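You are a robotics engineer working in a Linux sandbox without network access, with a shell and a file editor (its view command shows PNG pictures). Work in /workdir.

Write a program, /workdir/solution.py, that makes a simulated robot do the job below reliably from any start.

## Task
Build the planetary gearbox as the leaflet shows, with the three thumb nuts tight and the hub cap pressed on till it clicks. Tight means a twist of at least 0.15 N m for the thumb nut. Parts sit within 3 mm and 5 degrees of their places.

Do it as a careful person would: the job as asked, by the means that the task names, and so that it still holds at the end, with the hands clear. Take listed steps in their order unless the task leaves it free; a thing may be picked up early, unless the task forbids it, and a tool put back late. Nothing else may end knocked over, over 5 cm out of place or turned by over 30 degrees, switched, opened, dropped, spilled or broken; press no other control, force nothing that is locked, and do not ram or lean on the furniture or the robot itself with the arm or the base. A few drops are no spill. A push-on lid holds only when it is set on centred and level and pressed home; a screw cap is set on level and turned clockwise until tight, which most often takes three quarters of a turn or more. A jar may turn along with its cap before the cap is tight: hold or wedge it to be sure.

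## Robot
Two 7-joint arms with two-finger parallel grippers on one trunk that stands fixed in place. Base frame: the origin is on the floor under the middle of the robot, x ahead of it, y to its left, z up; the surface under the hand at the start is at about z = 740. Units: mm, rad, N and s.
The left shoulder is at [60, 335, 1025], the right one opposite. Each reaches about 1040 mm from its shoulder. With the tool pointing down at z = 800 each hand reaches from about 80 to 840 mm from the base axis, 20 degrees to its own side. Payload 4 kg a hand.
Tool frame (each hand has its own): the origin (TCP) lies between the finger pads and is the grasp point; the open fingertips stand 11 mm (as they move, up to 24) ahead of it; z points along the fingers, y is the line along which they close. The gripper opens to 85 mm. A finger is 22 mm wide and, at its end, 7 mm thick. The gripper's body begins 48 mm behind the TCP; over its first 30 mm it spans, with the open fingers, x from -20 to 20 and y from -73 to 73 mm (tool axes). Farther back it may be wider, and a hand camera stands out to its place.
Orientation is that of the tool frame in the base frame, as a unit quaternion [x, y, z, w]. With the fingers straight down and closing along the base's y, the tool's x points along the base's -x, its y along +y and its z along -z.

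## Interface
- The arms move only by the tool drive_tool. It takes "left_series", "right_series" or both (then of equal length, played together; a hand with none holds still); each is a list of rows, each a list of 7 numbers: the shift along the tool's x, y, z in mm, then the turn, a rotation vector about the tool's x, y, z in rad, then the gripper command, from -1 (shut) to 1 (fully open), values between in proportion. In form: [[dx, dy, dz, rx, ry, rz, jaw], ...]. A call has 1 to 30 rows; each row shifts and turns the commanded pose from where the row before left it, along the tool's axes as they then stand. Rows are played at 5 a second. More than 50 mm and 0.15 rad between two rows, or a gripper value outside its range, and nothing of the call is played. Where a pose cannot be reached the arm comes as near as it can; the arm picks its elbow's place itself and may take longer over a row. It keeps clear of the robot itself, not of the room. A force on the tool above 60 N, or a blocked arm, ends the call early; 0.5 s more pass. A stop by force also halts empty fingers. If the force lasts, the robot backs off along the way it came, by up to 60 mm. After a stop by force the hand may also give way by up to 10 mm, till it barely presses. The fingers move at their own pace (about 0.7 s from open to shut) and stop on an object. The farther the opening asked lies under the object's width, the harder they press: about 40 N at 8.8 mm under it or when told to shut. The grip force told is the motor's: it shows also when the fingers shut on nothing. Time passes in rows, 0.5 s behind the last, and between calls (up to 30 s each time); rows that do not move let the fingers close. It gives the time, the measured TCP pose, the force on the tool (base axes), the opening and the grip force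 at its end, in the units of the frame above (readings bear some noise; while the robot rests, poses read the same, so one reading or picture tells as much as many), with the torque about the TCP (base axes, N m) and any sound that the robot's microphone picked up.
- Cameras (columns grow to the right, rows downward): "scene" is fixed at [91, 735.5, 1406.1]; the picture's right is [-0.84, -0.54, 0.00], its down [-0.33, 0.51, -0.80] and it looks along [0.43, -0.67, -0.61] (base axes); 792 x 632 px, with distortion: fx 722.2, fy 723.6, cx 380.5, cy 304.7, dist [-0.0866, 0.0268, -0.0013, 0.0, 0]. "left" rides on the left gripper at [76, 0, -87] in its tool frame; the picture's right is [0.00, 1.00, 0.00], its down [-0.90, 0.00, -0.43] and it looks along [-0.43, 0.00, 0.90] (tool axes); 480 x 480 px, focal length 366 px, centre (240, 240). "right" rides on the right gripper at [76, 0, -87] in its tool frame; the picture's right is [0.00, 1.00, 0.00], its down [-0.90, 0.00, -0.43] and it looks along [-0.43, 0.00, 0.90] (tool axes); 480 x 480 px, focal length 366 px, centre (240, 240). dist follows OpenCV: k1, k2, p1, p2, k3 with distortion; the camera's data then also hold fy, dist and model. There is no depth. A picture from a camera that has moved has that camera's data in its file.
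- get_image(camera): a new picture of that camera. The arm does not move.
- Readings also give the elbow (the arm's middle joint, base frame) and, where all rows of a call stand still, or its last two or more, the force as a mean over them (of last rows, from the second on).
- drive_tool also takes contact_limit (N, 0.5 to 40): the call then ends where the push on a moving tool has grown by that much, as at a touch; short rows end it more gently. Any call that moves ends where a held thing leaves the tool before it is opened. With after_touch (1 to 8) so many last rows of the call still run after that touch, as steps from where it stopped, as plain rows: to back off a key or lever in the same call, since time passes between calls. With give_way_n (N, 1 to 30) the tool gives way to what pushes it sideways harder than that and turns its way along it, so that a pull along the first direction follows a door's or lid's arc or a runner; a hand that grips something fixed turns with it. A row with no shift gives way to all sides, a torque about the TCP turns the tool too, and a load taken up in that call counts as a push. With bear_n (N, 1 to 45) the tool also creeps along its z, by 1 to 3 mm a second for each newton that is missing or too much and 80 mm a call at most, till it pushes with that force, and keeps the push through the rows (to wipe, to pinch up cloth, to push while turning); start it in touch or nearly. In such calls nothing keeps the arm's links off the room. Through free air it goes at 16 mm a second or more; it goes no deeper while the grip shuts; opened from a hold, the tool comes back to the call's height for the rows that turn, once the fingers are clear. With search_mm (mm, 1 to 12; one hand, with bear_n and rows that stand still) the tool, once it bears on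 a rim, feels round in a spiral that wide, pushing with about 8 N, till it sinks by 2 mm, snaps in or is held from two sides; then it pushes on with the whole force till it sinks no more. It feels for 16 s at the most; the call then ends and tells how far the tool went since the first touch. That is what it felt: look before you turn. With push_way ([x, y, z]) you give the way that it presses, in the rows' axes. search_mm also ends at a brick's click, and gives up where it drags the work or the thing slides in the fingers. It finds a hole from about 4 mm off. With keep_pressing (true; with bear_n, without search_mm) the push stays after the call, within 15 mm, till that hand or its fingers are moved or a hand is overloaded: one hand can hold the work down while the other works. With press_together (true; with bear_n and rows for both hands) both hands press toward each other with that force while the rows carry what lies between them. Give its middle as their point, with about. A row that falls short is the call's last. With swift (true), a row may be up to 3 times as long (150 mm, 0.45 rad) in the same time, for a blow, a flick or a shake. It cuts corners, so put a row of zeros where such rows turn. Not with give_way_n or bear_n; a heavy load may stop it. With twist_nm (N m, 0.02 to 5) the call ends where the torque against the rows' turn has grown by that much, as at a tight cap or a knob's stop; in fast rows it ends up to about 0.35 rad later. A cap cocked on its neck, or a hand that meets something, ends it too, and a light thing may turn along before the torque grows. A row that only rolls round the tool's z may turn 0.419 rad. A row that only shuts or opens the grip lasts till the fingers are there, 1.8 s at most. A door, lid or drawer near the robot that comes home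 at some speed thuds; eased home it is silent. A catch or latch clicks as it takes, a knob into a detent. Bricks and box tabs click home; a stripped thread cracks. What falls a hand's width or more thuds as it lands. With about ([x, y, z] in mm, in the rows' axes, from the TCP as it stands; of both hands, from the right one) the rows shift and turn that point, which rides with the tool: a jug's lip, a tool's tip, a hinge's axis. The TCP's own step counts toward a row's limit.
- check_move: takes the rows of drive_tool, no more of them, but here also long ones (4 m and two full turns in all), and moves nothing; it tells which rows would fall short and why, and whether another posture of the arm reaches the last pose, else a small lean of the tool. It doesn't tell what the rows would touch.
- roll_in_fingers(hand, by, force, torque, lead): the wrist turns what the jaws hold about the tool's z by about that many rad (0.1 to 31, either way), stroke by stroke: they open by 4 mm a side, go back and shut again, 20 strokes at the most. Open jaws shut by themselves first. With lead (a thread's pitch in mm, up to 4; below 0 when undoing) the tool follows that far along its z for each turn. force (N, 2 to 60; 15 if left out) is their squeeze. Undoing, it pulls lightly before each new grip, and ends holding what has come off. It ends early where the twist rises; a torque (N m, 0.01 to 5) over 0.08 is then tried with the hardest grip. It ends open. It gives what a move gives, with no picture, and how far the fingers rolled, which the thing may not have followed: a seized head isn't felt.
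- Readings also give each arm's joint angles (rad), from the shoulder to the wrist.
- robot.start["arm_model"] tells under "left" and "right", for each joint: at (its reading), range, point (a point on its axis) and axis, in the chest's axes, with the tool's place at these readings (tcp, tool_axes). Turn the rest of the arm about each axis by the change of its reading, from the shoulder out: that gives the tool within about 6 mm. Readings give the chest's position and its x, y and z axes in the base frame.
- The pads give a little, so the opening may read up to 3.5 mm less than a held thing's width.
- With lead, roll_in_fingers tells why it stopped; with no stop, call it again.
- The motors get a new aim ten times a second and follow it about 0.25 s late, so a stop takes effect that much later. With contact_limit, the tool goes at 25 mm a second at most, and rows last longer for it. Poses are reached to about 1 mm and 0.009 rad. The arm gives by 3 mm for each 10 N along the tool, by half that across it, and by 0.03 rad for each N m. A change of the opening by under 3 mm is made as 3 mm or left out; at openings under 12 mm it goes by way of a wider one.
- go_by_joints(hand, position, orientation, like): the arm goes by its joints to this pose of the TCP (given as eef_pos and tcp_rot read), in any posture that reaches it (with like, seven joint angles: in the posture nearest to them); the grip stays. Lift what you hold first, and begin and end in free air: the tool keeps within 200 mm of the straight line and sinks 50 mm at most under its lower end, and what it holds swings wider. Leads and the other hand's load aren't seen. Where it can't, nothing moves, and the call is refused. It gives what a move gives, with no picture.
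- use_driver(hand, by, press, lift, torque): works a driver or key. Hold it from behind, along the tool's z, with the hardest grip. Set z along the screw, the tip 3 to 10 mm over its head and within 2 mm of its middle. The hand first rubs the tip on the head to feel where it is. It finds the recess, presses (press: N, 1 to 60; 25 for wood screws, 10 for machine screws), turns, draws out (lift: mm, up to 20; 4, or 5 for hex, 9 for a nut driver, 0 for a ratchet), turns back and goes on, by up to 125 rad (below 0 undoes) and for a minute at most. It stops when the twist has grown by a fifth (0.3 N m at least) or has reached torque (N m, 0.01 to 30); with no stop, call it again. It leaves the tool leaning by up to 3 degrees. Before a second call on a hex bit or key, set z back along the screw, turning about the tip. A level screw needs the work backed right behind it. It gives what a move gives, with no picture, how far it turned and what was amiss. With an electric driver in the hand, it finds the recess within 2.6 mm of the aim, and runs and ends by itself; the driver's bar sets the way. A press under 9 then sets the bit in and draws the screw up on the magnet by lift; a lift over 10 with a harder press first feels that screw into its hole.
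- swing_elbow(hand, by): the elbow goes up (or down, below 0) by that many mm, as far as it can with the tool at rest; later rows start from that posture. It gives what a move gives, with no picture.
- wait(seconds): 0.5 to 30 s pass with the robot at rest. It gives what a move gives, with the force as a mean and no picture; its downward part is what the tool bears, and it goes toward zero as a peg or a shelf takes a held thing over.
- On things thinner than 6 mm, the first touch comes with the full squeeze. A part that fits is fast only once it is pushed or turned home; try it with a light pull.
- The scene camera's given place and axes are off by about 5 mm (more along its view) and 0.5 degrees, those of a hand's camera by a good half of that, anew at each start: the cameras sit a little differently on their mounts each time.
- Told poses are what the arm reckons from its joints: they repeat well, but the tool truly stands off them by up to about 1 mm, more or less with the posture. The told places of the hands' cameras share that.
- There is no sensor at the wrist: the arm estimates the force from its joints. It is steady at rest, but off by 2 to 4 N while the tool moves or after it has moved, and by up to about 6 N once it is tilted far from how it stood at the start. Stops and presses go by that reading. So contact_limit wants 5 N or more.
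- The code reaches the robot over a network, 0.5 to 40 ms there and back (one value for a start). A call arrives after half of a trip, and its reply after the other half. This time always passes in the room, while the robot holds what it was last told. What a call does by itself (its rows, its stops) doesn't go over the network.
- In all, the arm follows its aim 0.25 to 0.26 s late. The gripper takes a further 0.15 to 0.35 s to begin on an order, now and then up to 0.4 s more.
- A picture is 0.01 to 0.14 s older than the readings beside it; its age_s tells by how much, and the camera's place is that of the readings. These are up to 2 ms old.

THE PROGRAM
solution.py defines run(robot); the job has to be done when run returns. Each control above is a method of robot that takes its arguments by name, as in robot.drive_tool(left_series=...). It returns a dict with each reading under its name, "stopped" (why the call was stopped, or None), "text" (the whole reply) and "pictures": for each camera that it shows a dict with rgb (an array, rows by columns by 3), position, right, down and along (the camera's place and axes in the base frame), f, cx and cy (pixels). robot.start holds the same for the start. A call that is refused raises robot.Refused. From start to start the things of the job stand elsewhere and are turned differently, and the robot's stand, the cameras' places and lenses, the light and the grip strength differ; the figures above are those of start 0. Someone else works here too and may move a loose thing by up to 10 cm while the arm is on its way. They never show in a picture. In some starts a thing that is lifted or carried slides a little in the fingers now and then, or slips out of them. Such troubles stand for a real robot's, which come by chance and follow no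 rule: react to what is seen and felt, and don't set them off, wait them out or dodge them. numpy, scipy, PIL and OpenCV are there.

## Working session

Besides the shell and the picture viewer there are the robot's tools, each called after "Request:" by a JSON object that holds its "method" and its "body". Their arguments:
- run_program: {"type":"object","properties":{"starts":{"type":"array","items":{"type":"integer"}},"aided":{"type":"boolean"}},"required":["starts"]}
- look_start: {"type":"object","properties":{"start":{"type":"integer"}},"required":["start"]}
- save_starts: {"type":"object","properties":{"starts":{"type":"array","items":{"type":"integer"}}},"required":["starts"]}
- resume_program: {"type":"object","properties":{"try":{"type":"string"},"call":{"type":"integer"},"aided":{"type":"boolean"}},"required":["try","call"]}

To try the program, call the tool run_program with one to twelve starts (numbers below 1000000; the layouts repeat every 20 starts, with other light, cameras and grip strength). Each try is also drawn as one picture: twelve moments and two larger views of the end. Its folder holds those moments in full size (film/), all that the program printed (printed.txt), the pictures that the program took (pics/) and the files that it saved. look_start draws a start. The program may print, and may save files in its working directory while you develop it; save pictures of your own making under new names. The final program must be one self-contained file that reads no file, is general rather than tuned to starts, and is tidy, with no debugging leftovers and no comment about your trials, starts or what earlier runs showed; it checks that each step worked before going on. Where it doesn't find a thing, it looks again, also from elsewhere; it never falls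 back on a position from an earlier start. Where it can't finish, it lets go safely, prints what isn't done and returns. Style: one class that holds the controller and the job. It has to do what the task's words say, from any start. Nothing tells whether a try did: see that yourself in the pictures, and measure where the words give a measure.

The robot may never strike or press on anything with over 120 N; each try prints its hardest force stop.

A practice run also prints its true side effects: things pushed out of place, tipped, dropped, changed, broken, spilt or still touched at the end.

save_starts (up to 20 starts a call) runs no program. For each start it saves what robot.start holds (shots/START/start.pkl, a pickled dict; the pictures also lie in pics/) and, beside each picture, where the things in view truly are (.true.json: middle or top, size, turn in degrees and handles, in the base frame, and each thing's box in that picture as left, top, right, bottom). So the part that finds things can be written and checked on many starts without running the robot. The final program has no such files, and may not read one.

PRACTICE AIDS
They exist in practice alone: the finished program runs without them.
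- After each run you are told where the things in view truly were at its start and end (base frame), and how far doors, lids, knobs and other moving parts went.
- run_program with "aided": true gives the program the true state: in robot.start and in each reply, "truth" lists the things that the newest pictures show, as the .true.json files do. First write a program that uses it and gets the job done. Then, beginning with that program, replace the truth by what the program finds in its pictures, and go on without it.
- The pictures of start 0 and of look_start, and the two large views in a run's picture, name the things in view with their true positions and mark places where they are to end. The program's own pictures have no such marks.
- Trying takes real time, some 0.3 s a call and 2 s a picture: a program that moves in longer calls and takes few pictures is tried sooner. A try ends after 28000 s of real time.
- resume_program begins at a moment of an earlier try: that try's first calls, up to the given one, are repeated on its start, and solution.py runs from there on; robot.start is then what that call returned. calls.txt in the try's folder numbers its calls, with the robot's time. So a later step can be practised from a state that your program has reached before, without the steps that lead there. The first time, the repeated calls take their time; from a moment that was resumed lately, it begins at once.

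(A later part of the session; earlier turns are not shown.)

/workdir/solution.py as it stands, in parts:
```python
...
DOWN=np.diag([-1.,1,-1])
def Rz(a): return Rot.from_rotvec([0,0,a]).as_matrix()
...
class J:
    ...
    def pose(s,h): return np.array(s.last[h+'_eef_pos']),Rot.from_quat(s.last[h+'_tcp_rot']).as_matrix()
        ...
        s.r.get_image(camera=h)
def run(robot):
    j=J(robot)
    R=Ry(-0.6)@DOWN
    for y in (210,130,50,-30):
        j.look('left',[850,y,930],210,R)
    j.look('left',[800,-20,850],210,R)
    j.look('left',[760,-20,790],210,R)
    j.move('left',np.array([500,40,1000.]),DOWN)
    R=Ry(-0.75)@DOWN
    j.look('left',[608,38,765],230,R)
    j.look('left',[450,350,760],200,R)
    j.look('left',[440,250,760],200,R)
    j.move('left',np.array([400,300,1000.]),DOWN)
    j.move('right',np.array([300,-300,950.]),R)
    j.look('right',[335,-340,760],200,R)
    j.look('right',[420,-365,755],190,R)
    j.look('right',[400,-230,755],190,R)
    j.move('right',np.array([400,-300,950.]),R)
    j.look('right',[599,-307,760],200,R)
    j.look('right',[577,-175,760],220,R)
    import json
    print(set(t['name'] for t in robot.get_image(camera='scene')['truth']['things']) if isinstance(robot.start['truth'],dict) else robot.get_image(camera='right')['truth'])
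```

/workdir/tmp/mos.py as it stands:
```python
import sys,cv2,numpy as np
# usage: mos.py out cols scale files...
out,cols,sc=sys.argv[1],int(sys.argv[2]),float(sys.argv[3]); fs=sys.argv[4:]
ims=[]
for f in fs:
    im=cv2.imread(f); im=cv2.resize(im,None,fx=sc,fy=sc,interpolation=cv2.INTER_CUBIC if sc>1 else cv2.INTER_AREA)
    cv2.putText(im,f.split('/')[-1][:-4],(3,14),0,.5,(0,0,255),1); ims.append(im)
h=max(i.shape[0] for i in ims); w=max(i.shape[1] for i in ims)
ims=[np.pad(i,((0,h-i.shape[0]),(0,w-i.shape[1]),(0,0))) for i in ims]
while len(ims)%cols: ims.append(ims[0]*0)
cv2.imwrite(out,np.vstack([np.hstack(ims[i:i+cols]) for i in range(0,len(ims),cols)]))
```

Request:
{"method": "run_program", "body": {"starts": [0], "aided": true}}

```text
start 0: the program ran to its end; ended at 28 s after 33 calls; force stops 0; side effects: none; picture: runs/005_start0/film.png
truly, at the start (base frame, mm): gearbox plate middle [608.0, 38.0, 766.0], turned 82.0 degrees; ball bearing middle [405.0, 390.0, 758.0], turned -90.0 degrees; ball bearing middle [405.0, 330.0, 758.0], turned -90.0 degrees; ball bearing middle [405.0, 270.0, 758.0], turned -90.0 degrees; ball bearing middle [405.0, 210.0, 758.0], turned -90.0 degrees; planet gear middle [621.0, 431.0, 756.0], turned -62.0 degrees; gear spacer middle [536.0, 459.0, 749.0], turned 119.0 degrees; planet gear middle [452.0, 282.0, 756.0], turned 9.0 degrees; gear spacer middle [527.0, 201.0, 758.0], turned -127.0 degrees; planet gear middle [475.0, 220.0, 756.0], turned -68.0 degrees; gear spacer middle [560.0, 261.0, 758.0], turned -104.0 degrees; sun gear middle [451.0, 378.0, 761.0], turned -84.0 degrees; ring gear middle [577.0, -175.0, 756.0], turned -92.0 degrees; spider plate middle [599.0, -307.0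, 758.0], turned -70.0 degrees; hand wheel middle [335.0, -321.0, 763.0], turned -144.0 degrees; thumb nut middle [400.0, -88.0, 751.0], turned -65.0 degrees
truly, at the end (base frame, mm): gearbox plate middle [608.0, 38.0, 766.0], turned 82.0 degrees; ball bearing middle [405.0, 390.0, 758.0], turned -90.0 degrees; ball bearing middle [405.0, 330.0, 758.0], turned -90.0 degrees; ball bearing middle [405.0, 270.0, 758.0], turned -90.0 degrees; ball bearing middle [405.0, 210.0, 758.0], turned -90.0 degrees; planet gear middle [621.0, 431.0, 756.0], turned -62.0 degrees; gear spacer middle [536.0, 459.0, 749.0], turned 119.0 degrees; planet gear middle [452.0, 282.0, 756.0], turned 9.0 degrees; gear spacer middle [527.0, 201.0, 758.0], turned -127.0 degrees; planet gear middle [475.0, 220.0, 756.0], turned -68.0 degrees; gear spacer middle [560.0, 261.0, 758.0], turned -104.0 degrees; sun gear middle [451.0, 378.0, 761.0], turned -84.0 degrees; ring gear middle [577.0, -175.0, 756.0], turned -92.0 degrees; spider plate middle [599.0, -307.0, 758.0], turned -70.0 degrees; hand wheel middle [335.0, -321.0, 763.0], turned -144.0 degrees; thumb nut middle [402.0, -206.0, 756.0], turned 136.0 degrees
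67] [ 0.0003  0.1742 -0.0063] None []
right err [-67.5  22.5  26.2] [ 0.0003  0.1742 -0.0063] None []
right err [-184.97   28.    149.31] [-0.0079  0.1698 -0.0074] None []
right err [-131.07  -94.    131.49] [-0.0034  0.1615 -0.0078] None []
[{'name': 'gearbox plate', 'centre': [608.0, 38.0, 766.0], 'size': [156.0, 156.0, 52.0], 'yaw': 82.0, 'tilt': 0, 'foot_top_z': [740.0, 792.0]}, {'name': 'ball bearing', 'centre': [405.0, 390.0, 758.0], 'size': [22.0, 22.0, 7.0], 'yaw': -90.0, 'tilt': 0, 'foot_top_z': [755.0, 762.0]}, {'name': 'ball bearing', 'centre': [405.0, 330.0, 758.0], 'size': [22.0, 22.0, 7.0], 'yaw': -90.0, 'tilt': 0, 'foot_top_z': [755.0, 762.0]}, {'name': 'ball bearing', 'centre': [405.0, 270.0, 758.0], 'size': [22.0, 22.0, 7.0], 'yaw': -90.0, 'tilt': 0, 'foot_top_z': [755.0, 762.0]}, {'name': 'ball bearing', 'centre': [405.0, 210.0, 758.0], 'size': [22.0, 22.0, 7.0], 'yaw': -90.0, 'tilt': 0, 'foot_top_z': [755.0, 762.0]}, {'name': 'planet gear', 'centre': [621.0, 431.0, 756.0], 'size': [41.0, 41.0, 14.0], 'yaw': -62.0, 'tilt': 0, 'foot_top_z': [749.0, 763.0]}, {'name': 'gear spacer', 'centre': [536.0, 459.0, 749.0], 'size': [14.0, 14.0, 18.0], 'yaw': 119.0, 'tilt': 0, 'foot_top_z': [740.0, 758.0]}, {'name': 'planet gear', 'centre': [452.0, 282.0, 756.0], 'size': [41.0, 41.0, 14.0], 'yaw': 9.0, 'tilt': 0, 'foot_top_z': [749.0, 763.0]}, {'name': 'gear spacer', 'centre': [527.0, 201.0, 758.0], 'size': [14.0, 14.0, 18.0], 'yaw': -127.0, 'tilt': 0, 'foot_top_z': [749.0, 767.0]}, {'name': 'planet gear', 'centre': [475.0, 220.0, 756.0], 'size': [41.0, 41.0, 14.0], 'yaw': -68.0, 'tilt': 0, 'foot_top_z': [749.0, 763.0]}, {'name': 'gear spacer', 'centre': [560.0, 261.0, 758.0], 'size': [14.0, 14.0, 18.0], 'yaw': -104.0, 'tilt': 0, 'foot_top_z': [749.0, 767.0]}, {'name':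 'sun gear', 'centre': [451.0, 378.0, 761.0], 'size': [41.0, 41.0, 25.0], 'yaw': -84.0, 'tilt': 0, 'foot_top_z': [749.0, 774.0]}, {'name': 'ring gear', 'centre': [577.0, -175.0, 756.0], 'size': [130.0, 130.0, 14.0], 'yaw': -92.0, 'tilt': 0, 'foot_top_z': [749.0, 763.0]}, {'name': 'spider plate', 'centre': [599.0, -307.0, 758.0], 'size': [83.0, 75.0, 8.0], 'yaw': -70.0, 'tilt': 0, 'foot_top_z': [754.0, 762.0]}, {'name': 'hand wheel', 'centre': [335.0, -321.0, 763.0], 'size': [50.0, 50.0, 47.0], 'yaw': -144.0, 'tilt': 0, 'foot_top_z': [740.0, 787.0]}, {'name': 'thumb nut', 'centre': [400.0, -88.0, 751.0], 'size': [25.0, 25.0, 14.0], 'yaw': -65.0, 'tilt': 48, 'foot_top_z': [735.0, 768.0]}]
```

```bash
cd /workdir; grep err runs/005_start0/printed.txt | cut -c1-150; python3 - <<'EOF'
import cv2,glob,numpy as np
fs=sorted(glob.glob('runs/005_start0/pics/*left.png'))[1:]
print(fs)
ims=[cv2.resize(cv2.imread(f)[::-1,::-1][150:,40:440],None,fx=1.4,fy=1.4,interpolation=cv2.INTER_CUBIC) for f in fs]
cv2.imwrite('tmp/a.png',np.vstack([np.hstack(ims[i:i+3]) for i in (0,3,6)]))
EOF
```

```text
left err [ 0.21 -1.    0.46] [-0.0038  0.0008 -0.0012] None []
left err [-0.29  1.7  -0.64] [0.     0.0014 0.    ] None []
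left err [ 0.21 -0.4  -0.94] [ 0.0044 -0.003  -0.0007] None []
left err [-0.19 -0.2   0.36] [ 0.0019 -0.0011  0.0006] None []
left err [ 0.11 -1.1   0.56] [-0.0025  0.0033  0.0013] None []
left err [ 1.71  1.7  -0.14] [ 0.0007 -0.0055  0.0044] None []
left err [-0.7 -0.2  1.1] [ 0.002 -0.002 -0.008] None []
left err [-0.57 -0.6  -0.87] [-0.0007  0.0072  0.0019] None []
left err [  71.13 -172.      7.51] [-0.0022  0.0046  0.0056] None []
left err [ 79.53 -70.7    7.51] [-0.0022  0.009   0.0056] None []
left err [-0.3 -0.2  0.4] [-0.008 -0.008 -0.004] None []
right err [25.5 23.4 28.4] [-0.0015  0.1723  0.0037] None []
right err [ 62.53  63.4  156.61] [-0.0007  0.1742  0.0019] None []
right err [-31.17  87.4  164.77] [-0.0015  0.1723 -0.0071] None []
right err [-10.67 -47.1  163.67] [ 0.0003  0.1742 -0.0063] None []
right err [-67.5  22.5  26.2] [ 0.0003  0.1742 -0.0063] None []
right err [-184.97   28.    149.31] [-0.0079  0.1698 -0.0074] None []
right err [-131.07  -94.    131.49] [-0.0034  0.1615 -0.0078] None []
['runs/005_start0/pics/002_left.png', 'runs/005_start0/pics/004_left.png', 'runs/005_start0/pics/007_left.png', 'runs/005_start0/pics/009_left.png', 'runs/005_start0/pics/011_left.png', 'runs/005_start0/pics/013_left.png', 'runs/005_start0/pics/017_left.png', 'runs/005_start0/pics/020_left.png', 'runs/005_start0/pics/022_left.png']
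```

View /workdir/tmp/a.png

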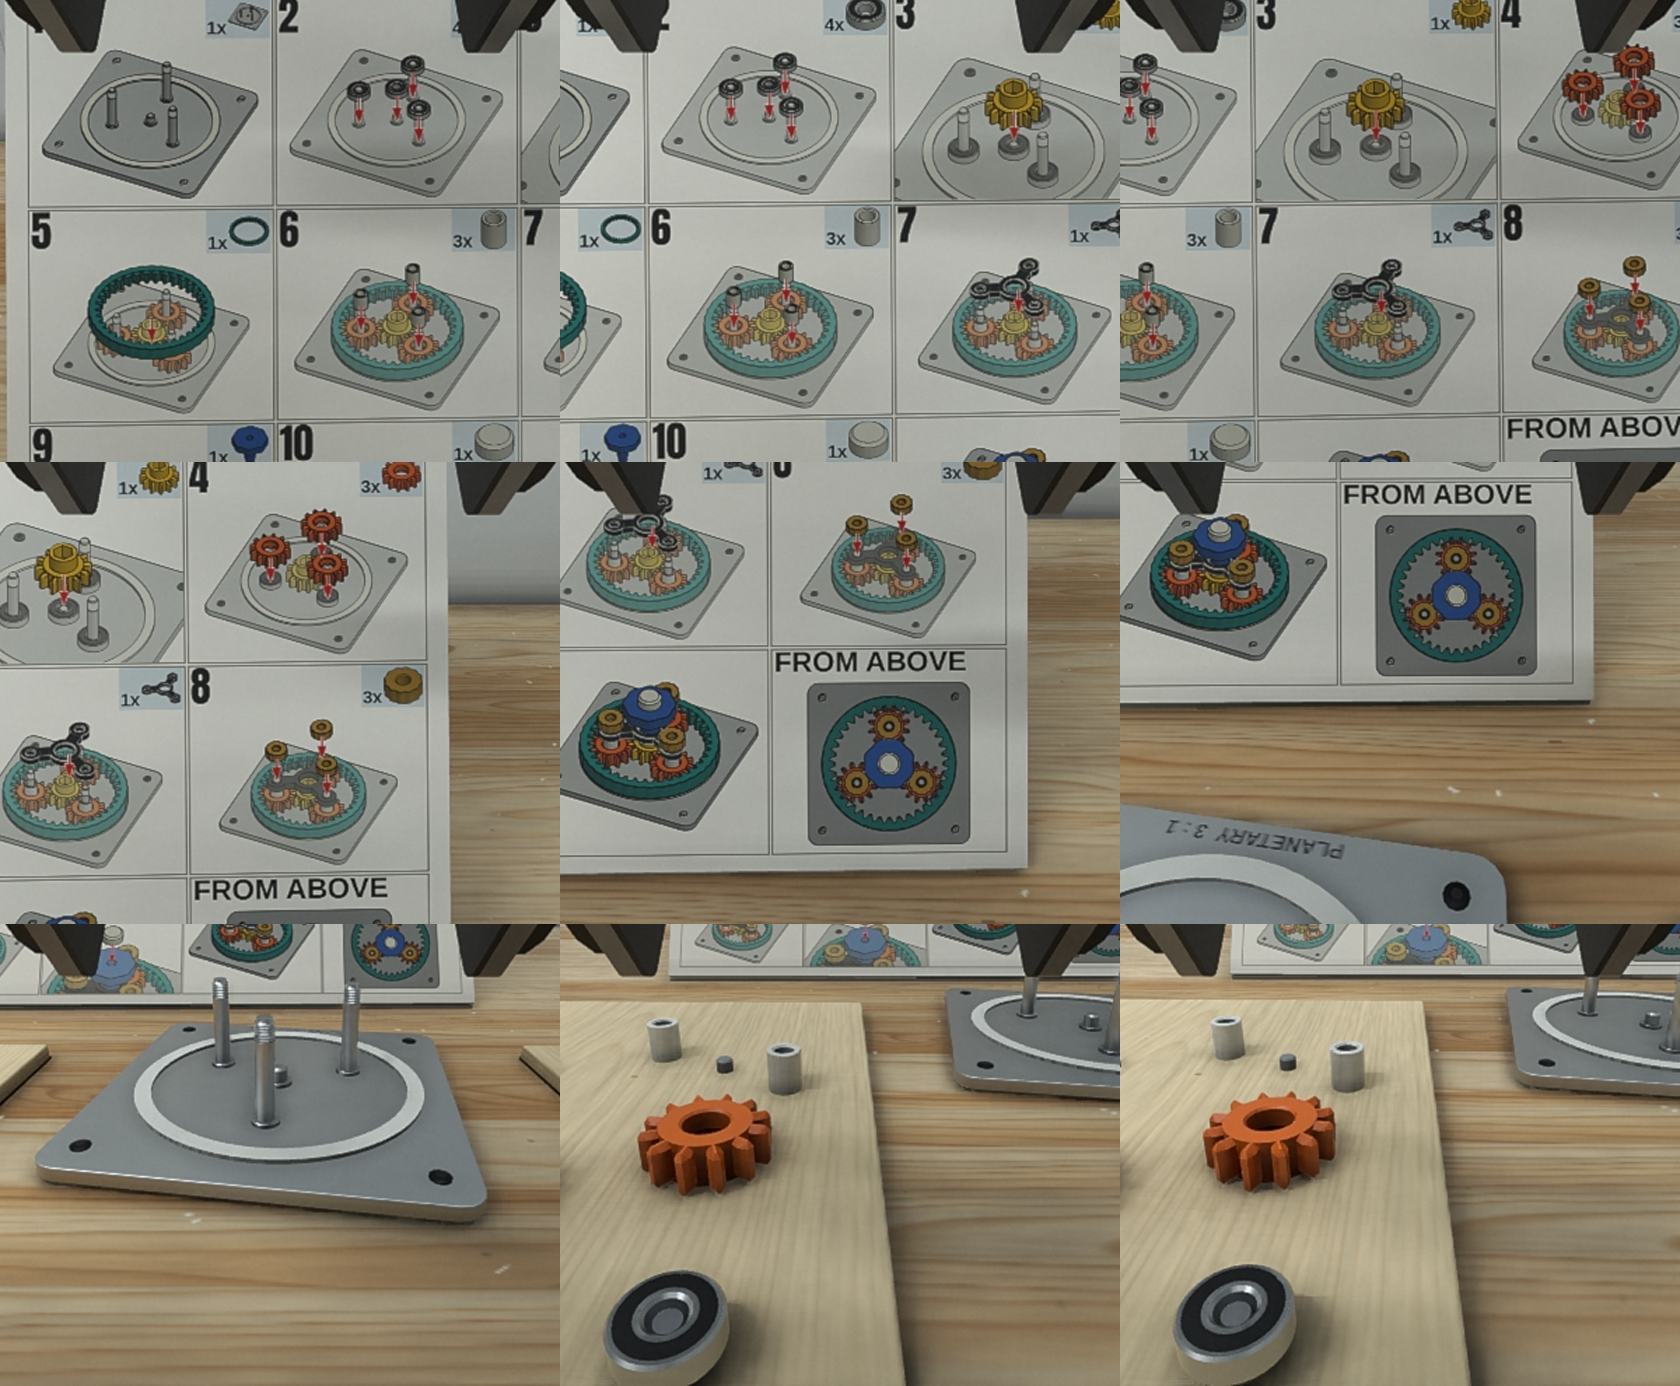

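```bash
cd /workdir; python3 - <<'EOF'
import pickle,numpy as np
from scipy.spatial.transform import Rotation as Rot
np.set_printoptions(suppress=True,linewidth=200)
for s in range(20):
    d=pickle.load(open(f'shots/{s}/start.pkl','rb'))
    o=''
    for h in ('left','right'):
        p=d['pictures'][h]; R=Rot.from_quat(d[h+'_tcp_rot']).as_matrix()
        o+=f" {p['f']} {p['cx']} {p.get('dist')} {p['rgb'].shape[:2]} {(R.T@(p['position']-d[h+'_eef_pos'])).round(1)} {(R.T@p['along']).round(3)} {np.round(d[h+'_eef_pos'])}"
    print(s,o)
EOF
python3 - <<'EOF'
s=open('/workdir/solution.py').read()
s=s[:s.index('def run(')]+'''def run(robot):
    np.set_printoptions(suppress=True)
    j=J(robot); h='left'
    cp,cR=j.pose(h)
    def go(p,R,n=None,jaw=1,pad=0,**k):
        nonlocal cp,cR
        p=np.array(p,float); rv=Rot.from_matrix(cR.T@R).as_rotvec()
        n=n or int(max(1,np.ceil(np.linalg.norm(p-cp)/40),np.ceil(np.linalg.norm(rv)/.14)))
        rows=[];Rc=cR
        for i in range(n):
            rows.append(list(Rc.T@(p-cp)/n)+list(rv/n)+[jaw]); Rc=Rc@Rot.from_rotvec(rv/n).as_matrix()
        rows+=[[0]*6+[jaw]]*pad
        j.last=robot.drive_tool(left_series=rows,**k); cp,cR=p,R
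        p1,R1=j.pose(h)
        print('t',j.last['t'],'to',p.round(1),'err',(p1-p).round(2),Rot.from_matrix(R1@R.T).as_rotvec().round(3),'F',j.last['left_force'],j.last['left_width'],j.last['stopped'])
    go([560,100,900],DOWN)
    for i in range(3): go(cp,cR,pad=2)
    for i in range(10): go(cp+[.3,0,0],cR)
    for i in range(8): go(cp+[-.3,0,0],cR)
    for i in range(8): go(cp+[0,.3,0],cR)
    for i in range(8): go(cp+[0,0,-3],cR)
    for i in range(4): go(cp+[0,0,3],cR)
    for i in range(4): go(cp,Rz(.01)@cR)
    go([330,100,800],DOWN)
    for w in (1,.6,.2,-.2,-.5,-.7,-1):
        go([330,100,800],DOWN,jaw=w,pad=5)
        robot.get_image(camera='left')
        go([330,100,750],DOWN,jaw=w,contact_limit=6)
        print(j.last['text'] if w==1 else '')
        r=robot.wait(seconds=.5); print('  wait',r['left_eef_pos'],r['left_force']); j.last=r
        cp,_=j.pose(h)
        go([330,100,800],DOWN,jaw=w)
'''
open('/workdir/solution.py','w').write(s)
EOF
```

```text
0  365.5 240.0 None (480, 480) [ 75.3   0.5 -87.1] [-0.431 -0.002  0.902] [ 422.  183. 1076.] 365.5 240.0 None (480, 480) [ 75.3   0.4 -87. ] [-0.431 -0.001  0.902] [ 415. -197. 1072.]
1  365.5 240.0 None (480, 480) [ 76.1   1.1 -87.4] [-0.431  0.     0.902] [ 412.  204. 1079.] 365.5 240.0 None (480, 480) [ 75.7   0.7 -87. ] [-0.43  -0.001  0.903] [ 437. -143. 1073.]
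2  365.5 240.0 None (480, 480) [ 75.2  -1.  -87.4] [-0.43   0.001  0.903] [ 541.   60. 1085.] 365.5 240.0 None (480, 480) [ 75.8  -0.9 -87.1] [-0.43  -0.001  0.903] [ 462. -285. 1085.]
3  365.5 240.0 None (480, 480) [ 77.7  -0.4 -87.6] [-0.43   0.     0.903] [ 519.  162. 1007.] 365.5 240.0 None (480, 480) [ 77.4  -0.1 -87.1] [-0.43  -0.001  0.903] [ 425. -176. 1063.]
4  365.5 240.0 None (480, 480) [ 75.9  -1.4 -87.4] [-0.43   0.     0.903] [456.  55. 997.] 365.5 240.0 None (480, 480) [ 76.3  -1.2 -87. ] [-0.431  0.001  0.902] [ 432. -329. 1062.]
5  365.5 240.0 None (480, 480) [ 77.2   0.3 -87.4] [-0.43   0.002  0.903] [ 527.  135. 1012.] 365.5 240.0 None (480, 480) [ 77.    0.3 -86.9] [-0.432  0.002  0.902] [ 452. -302. 1038.]
6  365.5 240.0 None (480, 480) [ 75.   -0.5 -87.1] [-0.431  0.002  0.902] [ 505.  201. 1008.] 365.5 240.0 None (480, 480) [ 75.3  -0.4 -87.3] [-0.43   0.002  0.903] [ 511. -184. 1050.]
7  365.5 240.0 None (480, 480) [ 75.6   0.6 -87.1] [-0.431  0.002  0.902] [ 456.  295. 1069.] 365.5 240.0 None (480, 480) [ 75.7   0.3 -87.1] [-0.433  0.002  0.902] [ 531. -118. 1021.]
8  365.5 240.0 None (480, 480) [ 75.2   0.8 -87.3] [-0.431  0.001  0.902] [ 472.  269. 1024.] 365.5 240.0 None (480, 480) [ 75.6   0.7 -87.1] [-0.432 -0.     0.902] [ 427. -172. 1074.]
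9  365.5 240.0 None (480, 480) [ 75.   -0.1 -87. ] [-0.43   0.     0.903] [ 467.  277. 1076.] 365.5 240.0 None (480, 480) [ 75.2  -0.2 -87. ] [-0.43  -0.     0.903] [ 531. -117.  986.]
10  365.5 240.0 None (480, 480) [ 75.8  -0.4 -87.2] [-0.432  0.     0.902] [ 478.  260. 1054.] 365.5 240.0 None (480, 480) [ 75.7  -0.6 -87.2] [-0.431  0.001  0.902] [ 499. -214. 1006.]
11  365.5 240.0 None (480, 480) [ 77.2  -0.9 -87.3] [-0.431 -0.001  0.902] [ 519.  162. 1006.] 365.5 240.0 None (480, 480) [ 77.1  -0.4 -87.1] [-0.431 -0.     0.902] [ 536. -326.  989.]
12  365.5 240.0 None (480, 480) [ 76.1   1.6 -87.5] [-0.428 -0.001  0.904] [ 425.  176. 1066.] 365.5 240.0 None (480, 480) [ 76.    0.5 -87.1] [-0.43  -0.     0.903] [ 514. -176. 1034.]
13  365.5 240.0 None (480, 480) [ 77.1  -0.6 -87.1] [-0.43  -0.002  0.903] [496. 223. 992.] 365.5 240.0 None (480, 480) [ 76.7  -0.5 -86.9] [-0.431 -0.001  0.902] [ 499. -216. 1039.]
14  365.5 240.0 None (480, 480) [ 75.3  -0.4 -87.3] [-0.428  0.001  0.904] [ 439.  321. 1067.] 365.5 240.0 None (480, 480) [ 75.8  -0.1 -87.1] [-0.429 -0.     0.903] [ 374.  -39. 1042.]
15  365.5 240.0 None (480, 480) [ 77.5   0.  -87.5] [-0.43  -0.001  0.903] [ 485.  246. 1066.] 365.5 240.0 None (480, 480) [ 77.1   0.2 -86.9] [-0.431 -0.001  0.902] [ 497. -219. 1014.]
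16  365.5 240.0 None (480, 480) [ 75.   -0.1 -87.6] [-0.431  0.002  0.902] [ 475.  265. 1039.] 365.5 240.0 None (480, 480) [ 75.7  -0.1 -87. ] [-0.432  0.001  0.902] [ 517. -166. 1030.]
17  365.5 240.0 None (480, 480) [ 77.5  -0.4 -87.3] [-0.43   0.     0.903] [459.  27. 988.] 365.5 240.0 None (480, 480) [ 77.3   0.  -87.1] [-0.43   0.001  0.903] [ 492. -499.  982.]
18  365.5 240.0 None (480, 480) [ 75.2  -0.1 -87.1] [-0.43   0.     0.903] [ 417.  192. 1069.] 365.5 240.0 None (480, 480) [ 75.5   0.1 -87. ] [-0.429 -0.001  0.903] [ 425. -176. 1072.]
19  365.5 240.0 None (480, 480) [ 76.9   0.9 -87.2] [-0.431 -0.     0.902] [ 497.  220. 1054.] 365.5 240.0 None (480, 480) [ 76.4   0.8 -86.7] [-0.43   0.001  0.903] [ 527. -131.  978.]
```

Request:
{"method": "run_program", "body": {"starts": [0]}}

```text
start 0: the program ran to its end; ended at 84 s after 82 calls; force stops 0; side effects: none; picture: runs/006_start0/film.png
truly, at the start (base frame, mm): gearbox plate middle [608.0, 38.0, 766.0], turned 82.0 degrees; ball bearing middle [405.0, 390.0, 758.0], turned -90.0 degrees; ball bearing middle [405.0, 330.0, 758.0], turned -90.0 degrees; ball bearing middle [405.0, 270.0, 758.0], turned -90.0 degrees; ball bearing middle [405.0, 210.0, 758.0], turned -90.0 degrees; planet gear middle [621.0, 431.0, 756.0], turned -62.0 degrees; gear spacer middle [536.0, 459.0, 749.0], turned 119.0 degrees; planet gear middle [452.0, 282.0, 756.0], turned 9.0 degrees; gear spacer middle [527.0, 201.0, 758.0], turned -127.0 degrees; planet gear middle [475.0, 220.0, 756.0], turned -68.0 degrees; gear spacer middle [560.0, 261.0, 758.0], turned -104.0 degrees; sun gear middle [451.0, 378.0, 761.0], turned -84.0 degrees; ring gear middle [577.0, -175.0, 756.0], turned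 -92.0 degrees; spider plate middle [599.0, -307.0, 758.0], turned -70.0 degrees; hand wheel middle [335.0, -321.0, 763.0], turned -144.0 degrees; thumb nut middle [400.0, -88.0, 751.0], turned -65.0 degrees
truly, at the end (base frame, mm): gearbox plate middle [608.0, 38.0, 766.0], turned 82.0 degrees; ball bearing middle [405.0, 390.0, 758.0], turned -90.0 degrees; ball bearing middle [405.0, 330.0, 758.0], turned -90.0 degrees; ball bearing middle [405.0, 270.0, 758.0], turned -90.0 degrees; ball bearing middle [405.0, 210.0, 758.0], turned -90.0 degrees; planet gear middle [621.0, 431.0, 756.0], turned -62.0 degrees; gear spacer middle [536.0, 459.0, 749.0], turned 119.0 degrees; planet gear middle [452.0, 282.0, 756.0], turned 9.0 degrees; gear spacer middle [527.0, 201.0, 758.0], turned -127.0 degrees; planet gear middle [475.0, 220.0, 756.0], turned -68.0 degrees; gear spacer middle [560.0, 261.0, 758.0], turned -104.0 degrees; sun gear middle [451.0, 378.0, 761.0], turned -84.0 degrees; ring gear middle [577.0, -175.0, 756.0], turned -92.0 degrees; spider plate middle [599.0, -307.0, 758.0], turned -70.0 degrees; hand wheel middle [335.0, -321.0, 763.0], turned -144.0 degrees; thumb nut middle [400.0, -88.0, 751.0], turned -65.0 degrees
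t 54.2 to [330. 100. 800.] err [ 0.7 -0.1 -0.1] [-0.002 -0.004  0.   ] F [1.2, 0.5, -0.7] 51.2 None
t 56.7 to [330. 100. 750.] err [ 0.5 -0.1 10.6] [ 0.    -0.002  0.   ] F [2.2, -1.3, 2.9] 51.2 stopped in row 2 (left hand): the force on the tool changed by as much as was asked; the commanded pose now lies on the row's line, as far along as the tool got

  wait [330.7, 99.9, 760.6] [2.3, -1.1, 2.2]
t 58.4 to [330. 100. 800.] err [0.  0.1 0.6] [-0.002 -0.006  0.   ] F [-0.4, -0.4, -0.4] 51.2 None
t 60.6 to [330. 100. 800.] err [-0.1 -0.1 -0.1] [0.006 0.    0.   ] F [0.4, -0.1, 0.2] 34.4 None
t 63.0 to [330. 100. 750.] err [-0.2  0.  13.2] [0.006 0.    0.   ] F [0.4, 1.6, 1.1] 34.4 stopped in row 2 (left hand): the force on the tool changed by as much as was asked; the commanded pose now lies on the row's line, as far along as the tool got

  wait [330.0, 99.5, 763.2] [0.7, 0.0, 1.1]
t 64.8 to [330. 100. 800.] err [-0.1  0.6  0. ] [-0.002  0.    -0.002] F [1.1, 0.5, -0.4] 34.4 None
t 67.0 to [330. 100. 800.] err [-0.5  0.6 -0.2] [-0.002  0.002 -0.002] F [1.9, -0.6, -1.3] 21.3 None
t 69.3 to [330. 100. 750.] err [-0.4  0.8 14.2] [-0.002  0.002 -0.002] F [1.5, 1.7, 5.2] 21.3 stopped in row 2 (left hand): the force on the tool changed by as much as was asked; the commanded pose now lies on the row's line, as far along as the tool got

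  wait [330.0, 100.7, 764.2] [1.6, 1.7, 3.9]
t 71.2 to [330. 100. 800.] err [-0.2 -0.7 -0.3] [-0.004  0.    -0.002] F [1.9, -0.1, 0.2] 21.3 None
t 73.4 to [330. 100. 800.] err [-0.2 -0.7 -0.3] [-0.004  0.    -0.002] F [1.0, -0.7, 1.0] 12.3 None
t 75.8 to [330. 100. 750.] err [-0.2  0.2 14.3] [-0.002  0.    -0.002] F [2.1, -0.8, 3.0] 12.3 stopped in row 2 (left hand): the force on the tool changed by as much as was asked; the commanded pose now lies on the row's line, as far along as the tool got

  wait [330.1, 100.0, 764.3] [2.2, -0.9, 2.2]
t 77.5 to [330. 100. 800.] err [-0.1 -0.6  0.4] [-0.004 -0.002 -0.002] F [1.9, 0.7, -0.3] 12.3 None
t 79.5 to [330. 100. 800.] err [-0.2 -0.4  0.2] [-0.004 -0.002 -0.002] F [1.3, 0.8, -0.4] 0.0 None
t 81.9 to [330. 100. 750.] err [-0.4  0.6 13.8] [-0.002  0.    -0.002] F [1.8, -0.2, 2.8] 0.0 stopped in row 2 (left hand): the force on the tool changed by as much as was asked; the commanded pose now lies on the row's line, as far along as the tool got

  wait [329.9, 100.3, 763.8] [1.9, -0.1, 2.1]
t 83.6 to [330. 100. 800.] err [ 0.  -0.2  0.9] [-0.006 -0.006 -0.004] F [0.2, 1.1, -0.3] 0.0 None
```

```bash
cd /workdir; cat $(ls -d runs/* | tail -1)/printed.txt | grep -v '^$' | grep -v -e ^right -e ^chest | cut -c1-170
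```

```text
t 1.8 to [560. 100. 900.] err [ 0.3 -1.1  0.5] [0.002 0.002 0.   ] F [0.0, 0.9, 3.0] 85.1 None
t 2.9 to [560. 100. 900.] err [ 0.1 -0.6  0.5] [0.    0.    0.002] F [0.7, -0.4, 0.8] 85.1 None
t 4.0 to [560. 100. 900.] err [ 0.1 -0.6  0.4] [0.    0.    0.002] F [0.9, -0.4, 0.7] 85.1 None
t 5.2 to [560. 100. 900.] err [ 0.1 -0.6  0.4] [0.    0.    0.002] F [1.0, -0.2, 0.9] 85.1 None
t 5.9 to [560.3 100.  900. ] err [-0.2 -0.6  0.4] [0.    0.    0.002] F [0.8, -0.2, 0.9] 85.1 None
t 6.6 to [560.6 100.  900. ] err [-0.5 -0.6  0.4] [0.    0.    0.002] F [1.0, -0.4, 0.8] 85.1 None
t 7.3 to [560.9 100.  900. ] err [0.2 0.2 0.2] [0.    0.    0.002] F [0.7, 1.1, -0.1] 85.1 None
t 8.1 to [561.2 100.  900. ] err [ 0.3 -0.7  0.4] [0.    0.    0.002] F [1.1, 0.7, 1.3] 85.1 None
t 8.8 to [561.5 100.  900. ] err [-0.1 -0.8  0.2] [0.    0.    0.002] F [0.9, 1.3, 1.5] 85.1 None
t 9.6 to [561.8 100.  900. ] err [-0.4 -0.8  0.3] [0.    0.    0.002] F [0.9, 1.3, 1.3] 85.1 None
t 10.3 to [562.1 100.  900. ] err [-0.7 -0.8  0.3] [0.    0.    0.002] F [1.1, 1.2, 1.3] 85.1 None
t 11.0 to [562.4 100.  900. ] err [ 0.  -0.2  0.1] [0.    0.    0.002] F [1.1, 1.4, 1.2] 85.1 None
t 11.8 to [562.7 100.  900. ] err [-0.4 -0.3  0.1] [0.    0.    0.002] F [1.0, 1.2, 1.1] 85.1 None
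t 12.5 to [563. 100. 900.] err [-0.7 -0.3  0.2] [0.    0.    0.002] F [1.0, 1.2, 1.1] 85.1 None
t 13.2 to [562.7 100.  900. ] err [-0.4 -0.3  0.2] [0.    0.    0.002] F [1.0, 1.0, 1.2] 85.1 None
t 13.9 to [562.4 100.  900. ] err [-0.1 -0.3  0.2] [0.    0.    0.002] F [1.2, 0.9, 0.9] 85.1 None
t 14.7 to [562.1 100.  900. ] err [ 0.2 -0.3  0.2] [0.    0.    0.002] F [1.1, 1.2, 1.2] 85.1 None
t 15.4 to [561.8 100.  900. ] err [-0.2 -0.8  0.3] [0.    0.    0.002] F [0.7, -0.9, 2.1] 85.1 None
t 16.1 to [561.5 100.  900. ] err [ 0.2 -0.7  0.4] [0.    0.    0.002] F [1.0, -0.8, 2.1] 85.1 None
t 16.9 to [561.2 100.  900. ] err [ 0.5 -0.6  0.2] [0.    0.    0.002] F [0.7, -0.8, 2.2] 85.1 None
t 17.6 to [560.9 100.  900. ] err [ 0.8 -0.7  0.3] [0.    0.    0.002] F [0.8, -0.7, 2.1] 85.1 None
t 18.3 to [560.6 100.  900. ] err [ 0.1 -0.6  0.3] [0.    0.    0.002] F [0.7, -0.2, 0.8] 85.1 None
t 19.1 to [560.6 100.3 900. ] err [ 0.  -0.9  0. ] [0.    0.    0.002] F [0.9, 0.0, 1.1] 85.1 None
t 19.8 to [560.6 100.6 900. ] err [ 0.  -1.2  0. ] [0.    0.    0.002] F [1.0, 0.0, 1.0] 85.1 None
t 20.5 to [560.6 100.9 900. ] err [-0.5 -0.6  0.2] [0.    0.    0.002] F [2.7, -2.4, -0.2] 85.1 None
t 21.3 to [560.6 101.2 900. ] err [ 0.2 -0.4  0.5] [0.    0.    0.002] F [0.8, -1.6, 0.3] 85.1 None
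t 22.0 to [560.6 101.5 900. ] err [ 0.1 -0.7  0.3] [0.    0.    0.002] F [0.8, -1.7, 0.5] 85.1 None
t 22.7 to [560.6 101.8 900. ] err [ 0.1 -1.   0.4] [0.    0.    0.002] F [0.9, -1.8, 0.6] 85.1 None
t 23.5 to [560.6 102.1 900. ] err [-0.2 -0.4  0.3] [0.    0.    0.002] F [1.3, -1.9, 1.3] 85.1 None
t 24.2 to [560.6 102.4 900. ] err [-0.2 -0.8  0.3] [0.    0.    0.002] F [1.3, -1.9, 1.2] 85.1 None
t 24.9 to [560.6 102.4 897. ] err [ 0.  -0.6 -0.2] [0.    0.    0.002] F [0.8, -0.4, 2.4] 85.1 None
t 25.6 to [560.6 102.4 894. ] err [-0.2 -0.7  0.4] [0.    0.    0.002] F [1.5, -0.6, 2.9] 85.1 None
t 26.4 to [560.6 102.4 891. ] err [-0.2 -0.8  0.2] [0.    0.    0.002] F [0.4, 0.9, 2.9] 85.1 None
t 27.1 to [560.6 102.4 888. ] err [-0.2 -0.6 -0.3] [0.    0.    0.002] F [-0.3, 0.9, 1.6] 85.1 None
t 27.9 to [560.6 102.4 885. ] err [-0.1 -0.8  0.8] [0.    0.    0.002] F [1.4, -0.7, 2.9] 85.1 None
t 28.6 to [560.6 102.4 882. ] err [-0.2 -0.8  0.2] [0.    0.    0.002] F [1.2, -0.6, 1.9] 85.1 None
t 29.3 to [560.6 102.4 879. ] err [ 0.2 -0.9  0. ] [0.    0.    0.002] F [0.2, 0.5, 1.5] 85.1 None
t 30.1 to [560.6 102.4 876. ] err [ 0.  -0.9  0.7] [0.    0.    0.002] F [2.2, -0.1, 0.5] 85.1 None
t 30.8 to [560.6 102.4 879. ] err [ 0.2 -0.7 -0.2] [0.    0.    0.002] F [0.6, 0.5, 1.1] 85.1 None
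t 31.5 to [560.6 102.4 882. ] err [-0.3 -0.7  0.2] [0.    0.    0.002] F [2.0, -0.5, -0.7] 85.1 None
t 32.2 to [560.6 102.4 885. ] err [-0.1 -0.5  0.2] [0.    0.    0.002] F [0.8, -0.4, -0.3] 85.1 None
t 33.0 to [560.6 102.4 888. ] err [-0.2 -0.5  0.5] [ 0.    -0.002  0.002] F [1.7, 0.6, -1.4] 85.1 None
t 33.7 to [560.6 102.4 888. ] err [-0.3 -0.5  0. ] [ 0.  0. -0.] F [1.6, -0.4, -0.5] 85.1 None
t 34.4 to [560.6 102.4 888. ] err [-0.3 -0.5  0.1] [ 0.     0.    -0.002] F [1.9, -0.6, 0.0] 85.1 None
t 35.2 to [560.6 102.4 888. ] err [-0.3 -0.5  0.1] [ 0.     0.    -0.002] F [1.0, -0.7, 0.2] 85.1 None
t 35.9 to [560.6 102.4 888. ] err [-0.3 -0.5  0.2] [ 0.     0.    -0.004] F [1.1, 0.5, 0.2] 85.1 None
t 38.0 to [330. 100. 800.] err [-0.6  0.2  0.5] [0. 0. 0.] F [1.8, -0.3, -0.1] 85.1 None
t 39.8 to [330. 100. 800.] err [-0.1  0.  -0.2] [-0.002  0.     0.   ] F [1.5, -0.8, -0.7] 85.1 None
t 42.7 to [330. 100. 750.] err [-0.1 -0.2  0.8] [0. 0. 0.] F [0.8, -0.9, 1.8] 85.1 stopped in row 2 (left hand): the force on the tool changed by as much as was asked; th
t: 42.7
left_eef_pos: [329.9, 99.8, 750.8]
left_tcp_rot: [0.0, 1.0, 0.0, 0.0]
left_force: [0.8, -0.9, 1.8]
left_ft_torque: [0.05, 0.07, 0.13]
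left_width: 85.1
left_grasp_force: 0.2
left_joint angles: [0.496, 0.681, -0.283, 2.161, 0.517, 0.363, 1.936]
left_elbow: [293.9, 209.8, 1353.0]
left joints allow a turn about the tool's z of: [1.745, -6.283]
stopped in row 2 (left hand): the force on the tool changed by as much as was asked; the commanded pose now lies on the row's line, as far along as the tool got
  wait [329.9, 99.8, 750.8] [0.7, -0.8, 1.6]
t 44.6 to [330. 100. 800.] err [-0.3  0.2  0. ] [-0.002 -0.002  0.   ] F [2.2, -0.5, -0.7] 85.1 None
t 47.2 to [330. 100. 800.] err [-0.3  0.1 -0.1] [-0.002 -0.002  0.   ] F [1.9, -1.0, -0.5] 68.3 None
t 49.9 to [330. 100. 750.] err [-0.3  0.4  6.9] [ 0.    -0.002  0.   ] F [0.7, -0.3, 4.0] 68.3 stopped in row 2 (left hand): the force on the tool changed by as much as w
  wait [329.9, 100.3, 756.9] [0.8, -0.1, 3.4]
t 51.8 to [330. 100. 800.] err [0.6 0.1 0.1] [-0.002 -0.004  0.   ] F [0.1, 0.9, -0.3] 68.3 None
t 54.2 to [330. 100. 800.] err [ 0.7 -0.1 -0.1] [-0.002 -0.004  0.   ] F [1.2, 0.5, -0.7] 51.2 None
t 56.7 to [330. 100. 750.] err [ 0.5 -0.1 10.6] [ 0.    -0.002  0.   ] F [2.2, -1.3, 2.9] 51.2 stopped in row 2 (left hand): the force on the tool changed by as much as w
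  wait [330.7, 99.9, 760.6] [2.3, -1.1, 2.2]
t 58.4 to [330. 100. 800.] err [0.  0.1 0.6] [-0.002 -0.006  0.   ] F [-0.4, -0.4, -0.4] 51.2 None
t 60.6 to [330. 100. 800.] err [-0.1 -0.1 -0.1] [0.006 0.    0.   ] F [0.4, -0.1, 0.2] 34.4 None
t 63.0 to [330. 100. 750.] err [-0.2  0.  13.2] [0.006 0.    0.   ] F [0.4, 1.6, 1.1] 34.4 stopped in row 2 (left hand): the force on the tool changed by as much as was a
  wait [330.0, 99.5, 763.2] [0.7, 0.0, 1.1]
t 64.8 to [330. 100. 800.] err [-0.1  0.6  0. ] [-0.002  0.    -0.002] F [1.1, 0.5, -0.4] 34.4 None
t 67.0 to [330. 100. 800.] err [-0.5  0.6 -0.2] [-0.002  0.002 -0.002] F [1.9, -0.6, -1.3] 21.3 None
t 69.3 to [330. 100. 750.] err [-0.4  0.8 14.2] [-0.002  0.002 -0.002] F [1.5, 1.7, 5.2] 21.3 stopped in row 2 (left hand): the force on the tool changed by as much as wa
  wait [330.0, 100.7, 764.2] [1.6, 1.7, 3.9]
t 71.2 to [330. 100. 800.] err [-0.2 -0.7 -0.3] [-0.004  0.    -0.002] F [1.9, -0.1, 0.2] 21.3 None
t 73.4 to [330. 100. 800.] err [-0.2 -0.7 -0.3] [-0.004  0.    -0.002] F [1.0, -0.7, 1.0] 12.3 None
t 75.8 to [330. 100. 750.] err [-0.2  0.2 14.3] [-0.002  0.    -0.002] F [2.1, -0.8, 3.0] 12.3 stopped in row 2 (left hand): the force on the tool changed by as much as w
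  wait [330.1, 100.0, 764.3] [2.2, -0.9, 2.2]
t 77.5 to [330. 100. 800.] err [-0.1 -0.6  0.4] [-0.004 -0.002 -0.002] F [1.9, 0.7, -0.3] 12.3 None
t 79.5 to [330. 100. 800.] err [-0.2 -0.4  0.2] [-0.004 -0.002 -0.002] F [1.3, 0.8, -0.4] 0.0 None
t 81.9 to [330. 100. 750.] err [-0.4  0.6 13.8] [-0.002  0.    -0.002] F [1.8, -0.2, 2.8] 0.0 stopped in row 2 (left hand): the force on the tool changed by as much as wa
  wait [329.9, 100.3, 763.8] [1.9, -0.1, 2.1]
t 83.6 to [330. 100. 800.] err [ 0.  -0.2  0.9] [-0.006 -0.006 -0.004] F [0.2, 1.1, -0.3] 0.0 None
```

```bash
mkdir -p /workdir/dev; cd /workdir
cat > dev/base.py <<'EOF'
import numpy as np, cv2, pickle
from scipy.spatial.transform import Rotation as Rot
np.set_printoptions(suppress=True,linewidth=200)
DOWN=np.diag([-1.,1,-1])
def Rz(a): return Rot.from_rotvec([0,0,a]).as_matrix()
def Ry(a): return Rot.from_rotvec([0,a,0]).as_matrix()
def Rx(a): return Rot.from_rotvec([a,0,0]).as_matrix()
class J:
    def __init__(s,r):
        s.r=r; s.last=r.start; s.aim={h:s.pose(h) for h in ('left','right')}; s.jaw={h:s.last[h+'_width']/42.5-1 for h in s.aim}; s.log=[]
    def pose(s,h): return np.array(s.last[h+'_eef_pos']),Rot.from_quat(s.last[h+'_tcp_rot']).as_matrix()
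    def move(s,h,p,R=None,w=None,step=45,pad=0,**k):
        p0,R0=s.aim[h]; R=R0 if R is None else R; p=np.array(p,float)
        if w is not None: s.jaw[h]=w/42.5-1
        jaw=float(np.clip(s.jaw[h],-1,1))
        rv=Rot.from_matrix(R0.T@R).as_rotvec()
        n=int(max(1,np.ceil(np.linalg.norm(p-p0)/step),np.ceil(np.linalg.norm(rv)/.145)))
        rows=[];Rc=R0
        for i in range(n):
            rows.append(list(Rc.T@(p-p0)/n)+list(rv/n)+[jaw]); Rc=Rc@Rot.from_rotvec(rv/n).as_matrix()
        rows+=[[0]*6+[jaw]]*pad
        s.last=s.r.drive_tool(**{h+'_series':rows},**k)
        p1,R1=s.pose(h); s.aim[h]=(p,R)
        e=np.linalg.norm(p1-p)
        if s.last['stopped'] or e>3:
            print(h,'to',p.round(),'err',(p1-p).round(1),Rot.from_matrix(R1@R.T).as_rotvec().round(3),str(s.last['stopped'])[:100])
        if s.last['stopped']:
            d=p-p0; f=np.clip((p1-p0)@d/max(d@d,1e-9),0,1); s.aim[h]=(p0+f*d,R0@Rot.from_rotvec(rv*f).as_matrix())
    def pic(s,h,tag):
        r=s.r.get_image(camera=h); p=dict(r['pictures'][h]); p.update(tag=tag,hand=h,tcp=s.pose(h),width=s.last[h+'_width'],q=s.last[h+'_joint angles'],truth=r.get('truth'))
        s.log.append(p); return p
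    def look(s,h,tgt,dist,R,tag,v=0):
        al=R@np.array([-.431-.902*v,0,.902-.431*v]); c=np.array(tgt)-al/np.linalg.norm(al)*dist
        s.move(h,c-R@np.array([76,0,-87.]),R,pad=1)
        return s.pic(h,tag)
    def save(s): pickle.dump(s.log,open('log.pkl','wb'))
EOF
cat > dev/e1.py <<'EOF'
def run(robot):
    j=J(robot)
    P=np.array([t for t in robot.start['truth'] if t['name']=='gearbox plate'][0]['centre']); P[2]=748
    j.move('right',[400,-400,1080],DOWN); j.move('left',[400,400,1080],DOWN)
    for h,sg in (('left',1),('right',-1)):
        for x in (340,520):
            j.move(h,[x,P[1]+sg*290,1070],DOWN,pad=1); j.pic(h,'survey')
        for yaw,d in ((0,300),(0,190),(1.5,190),(3,190),(3,300)):
            j.look(h,P,d,Rz(yaw)@DOWN,'calib')
            print(h,yaw,j.last[h+'_joint angles'])
        j.move(h,[P[0]-50,P[1],1000],Rz(1.5)@DOWN)
        j.move(h,[400,sg*400,1080],DOWN)
    j.save()
EOF
cat dev/base.py dev/e1.py > solution.py
```

```text
(no output)
```

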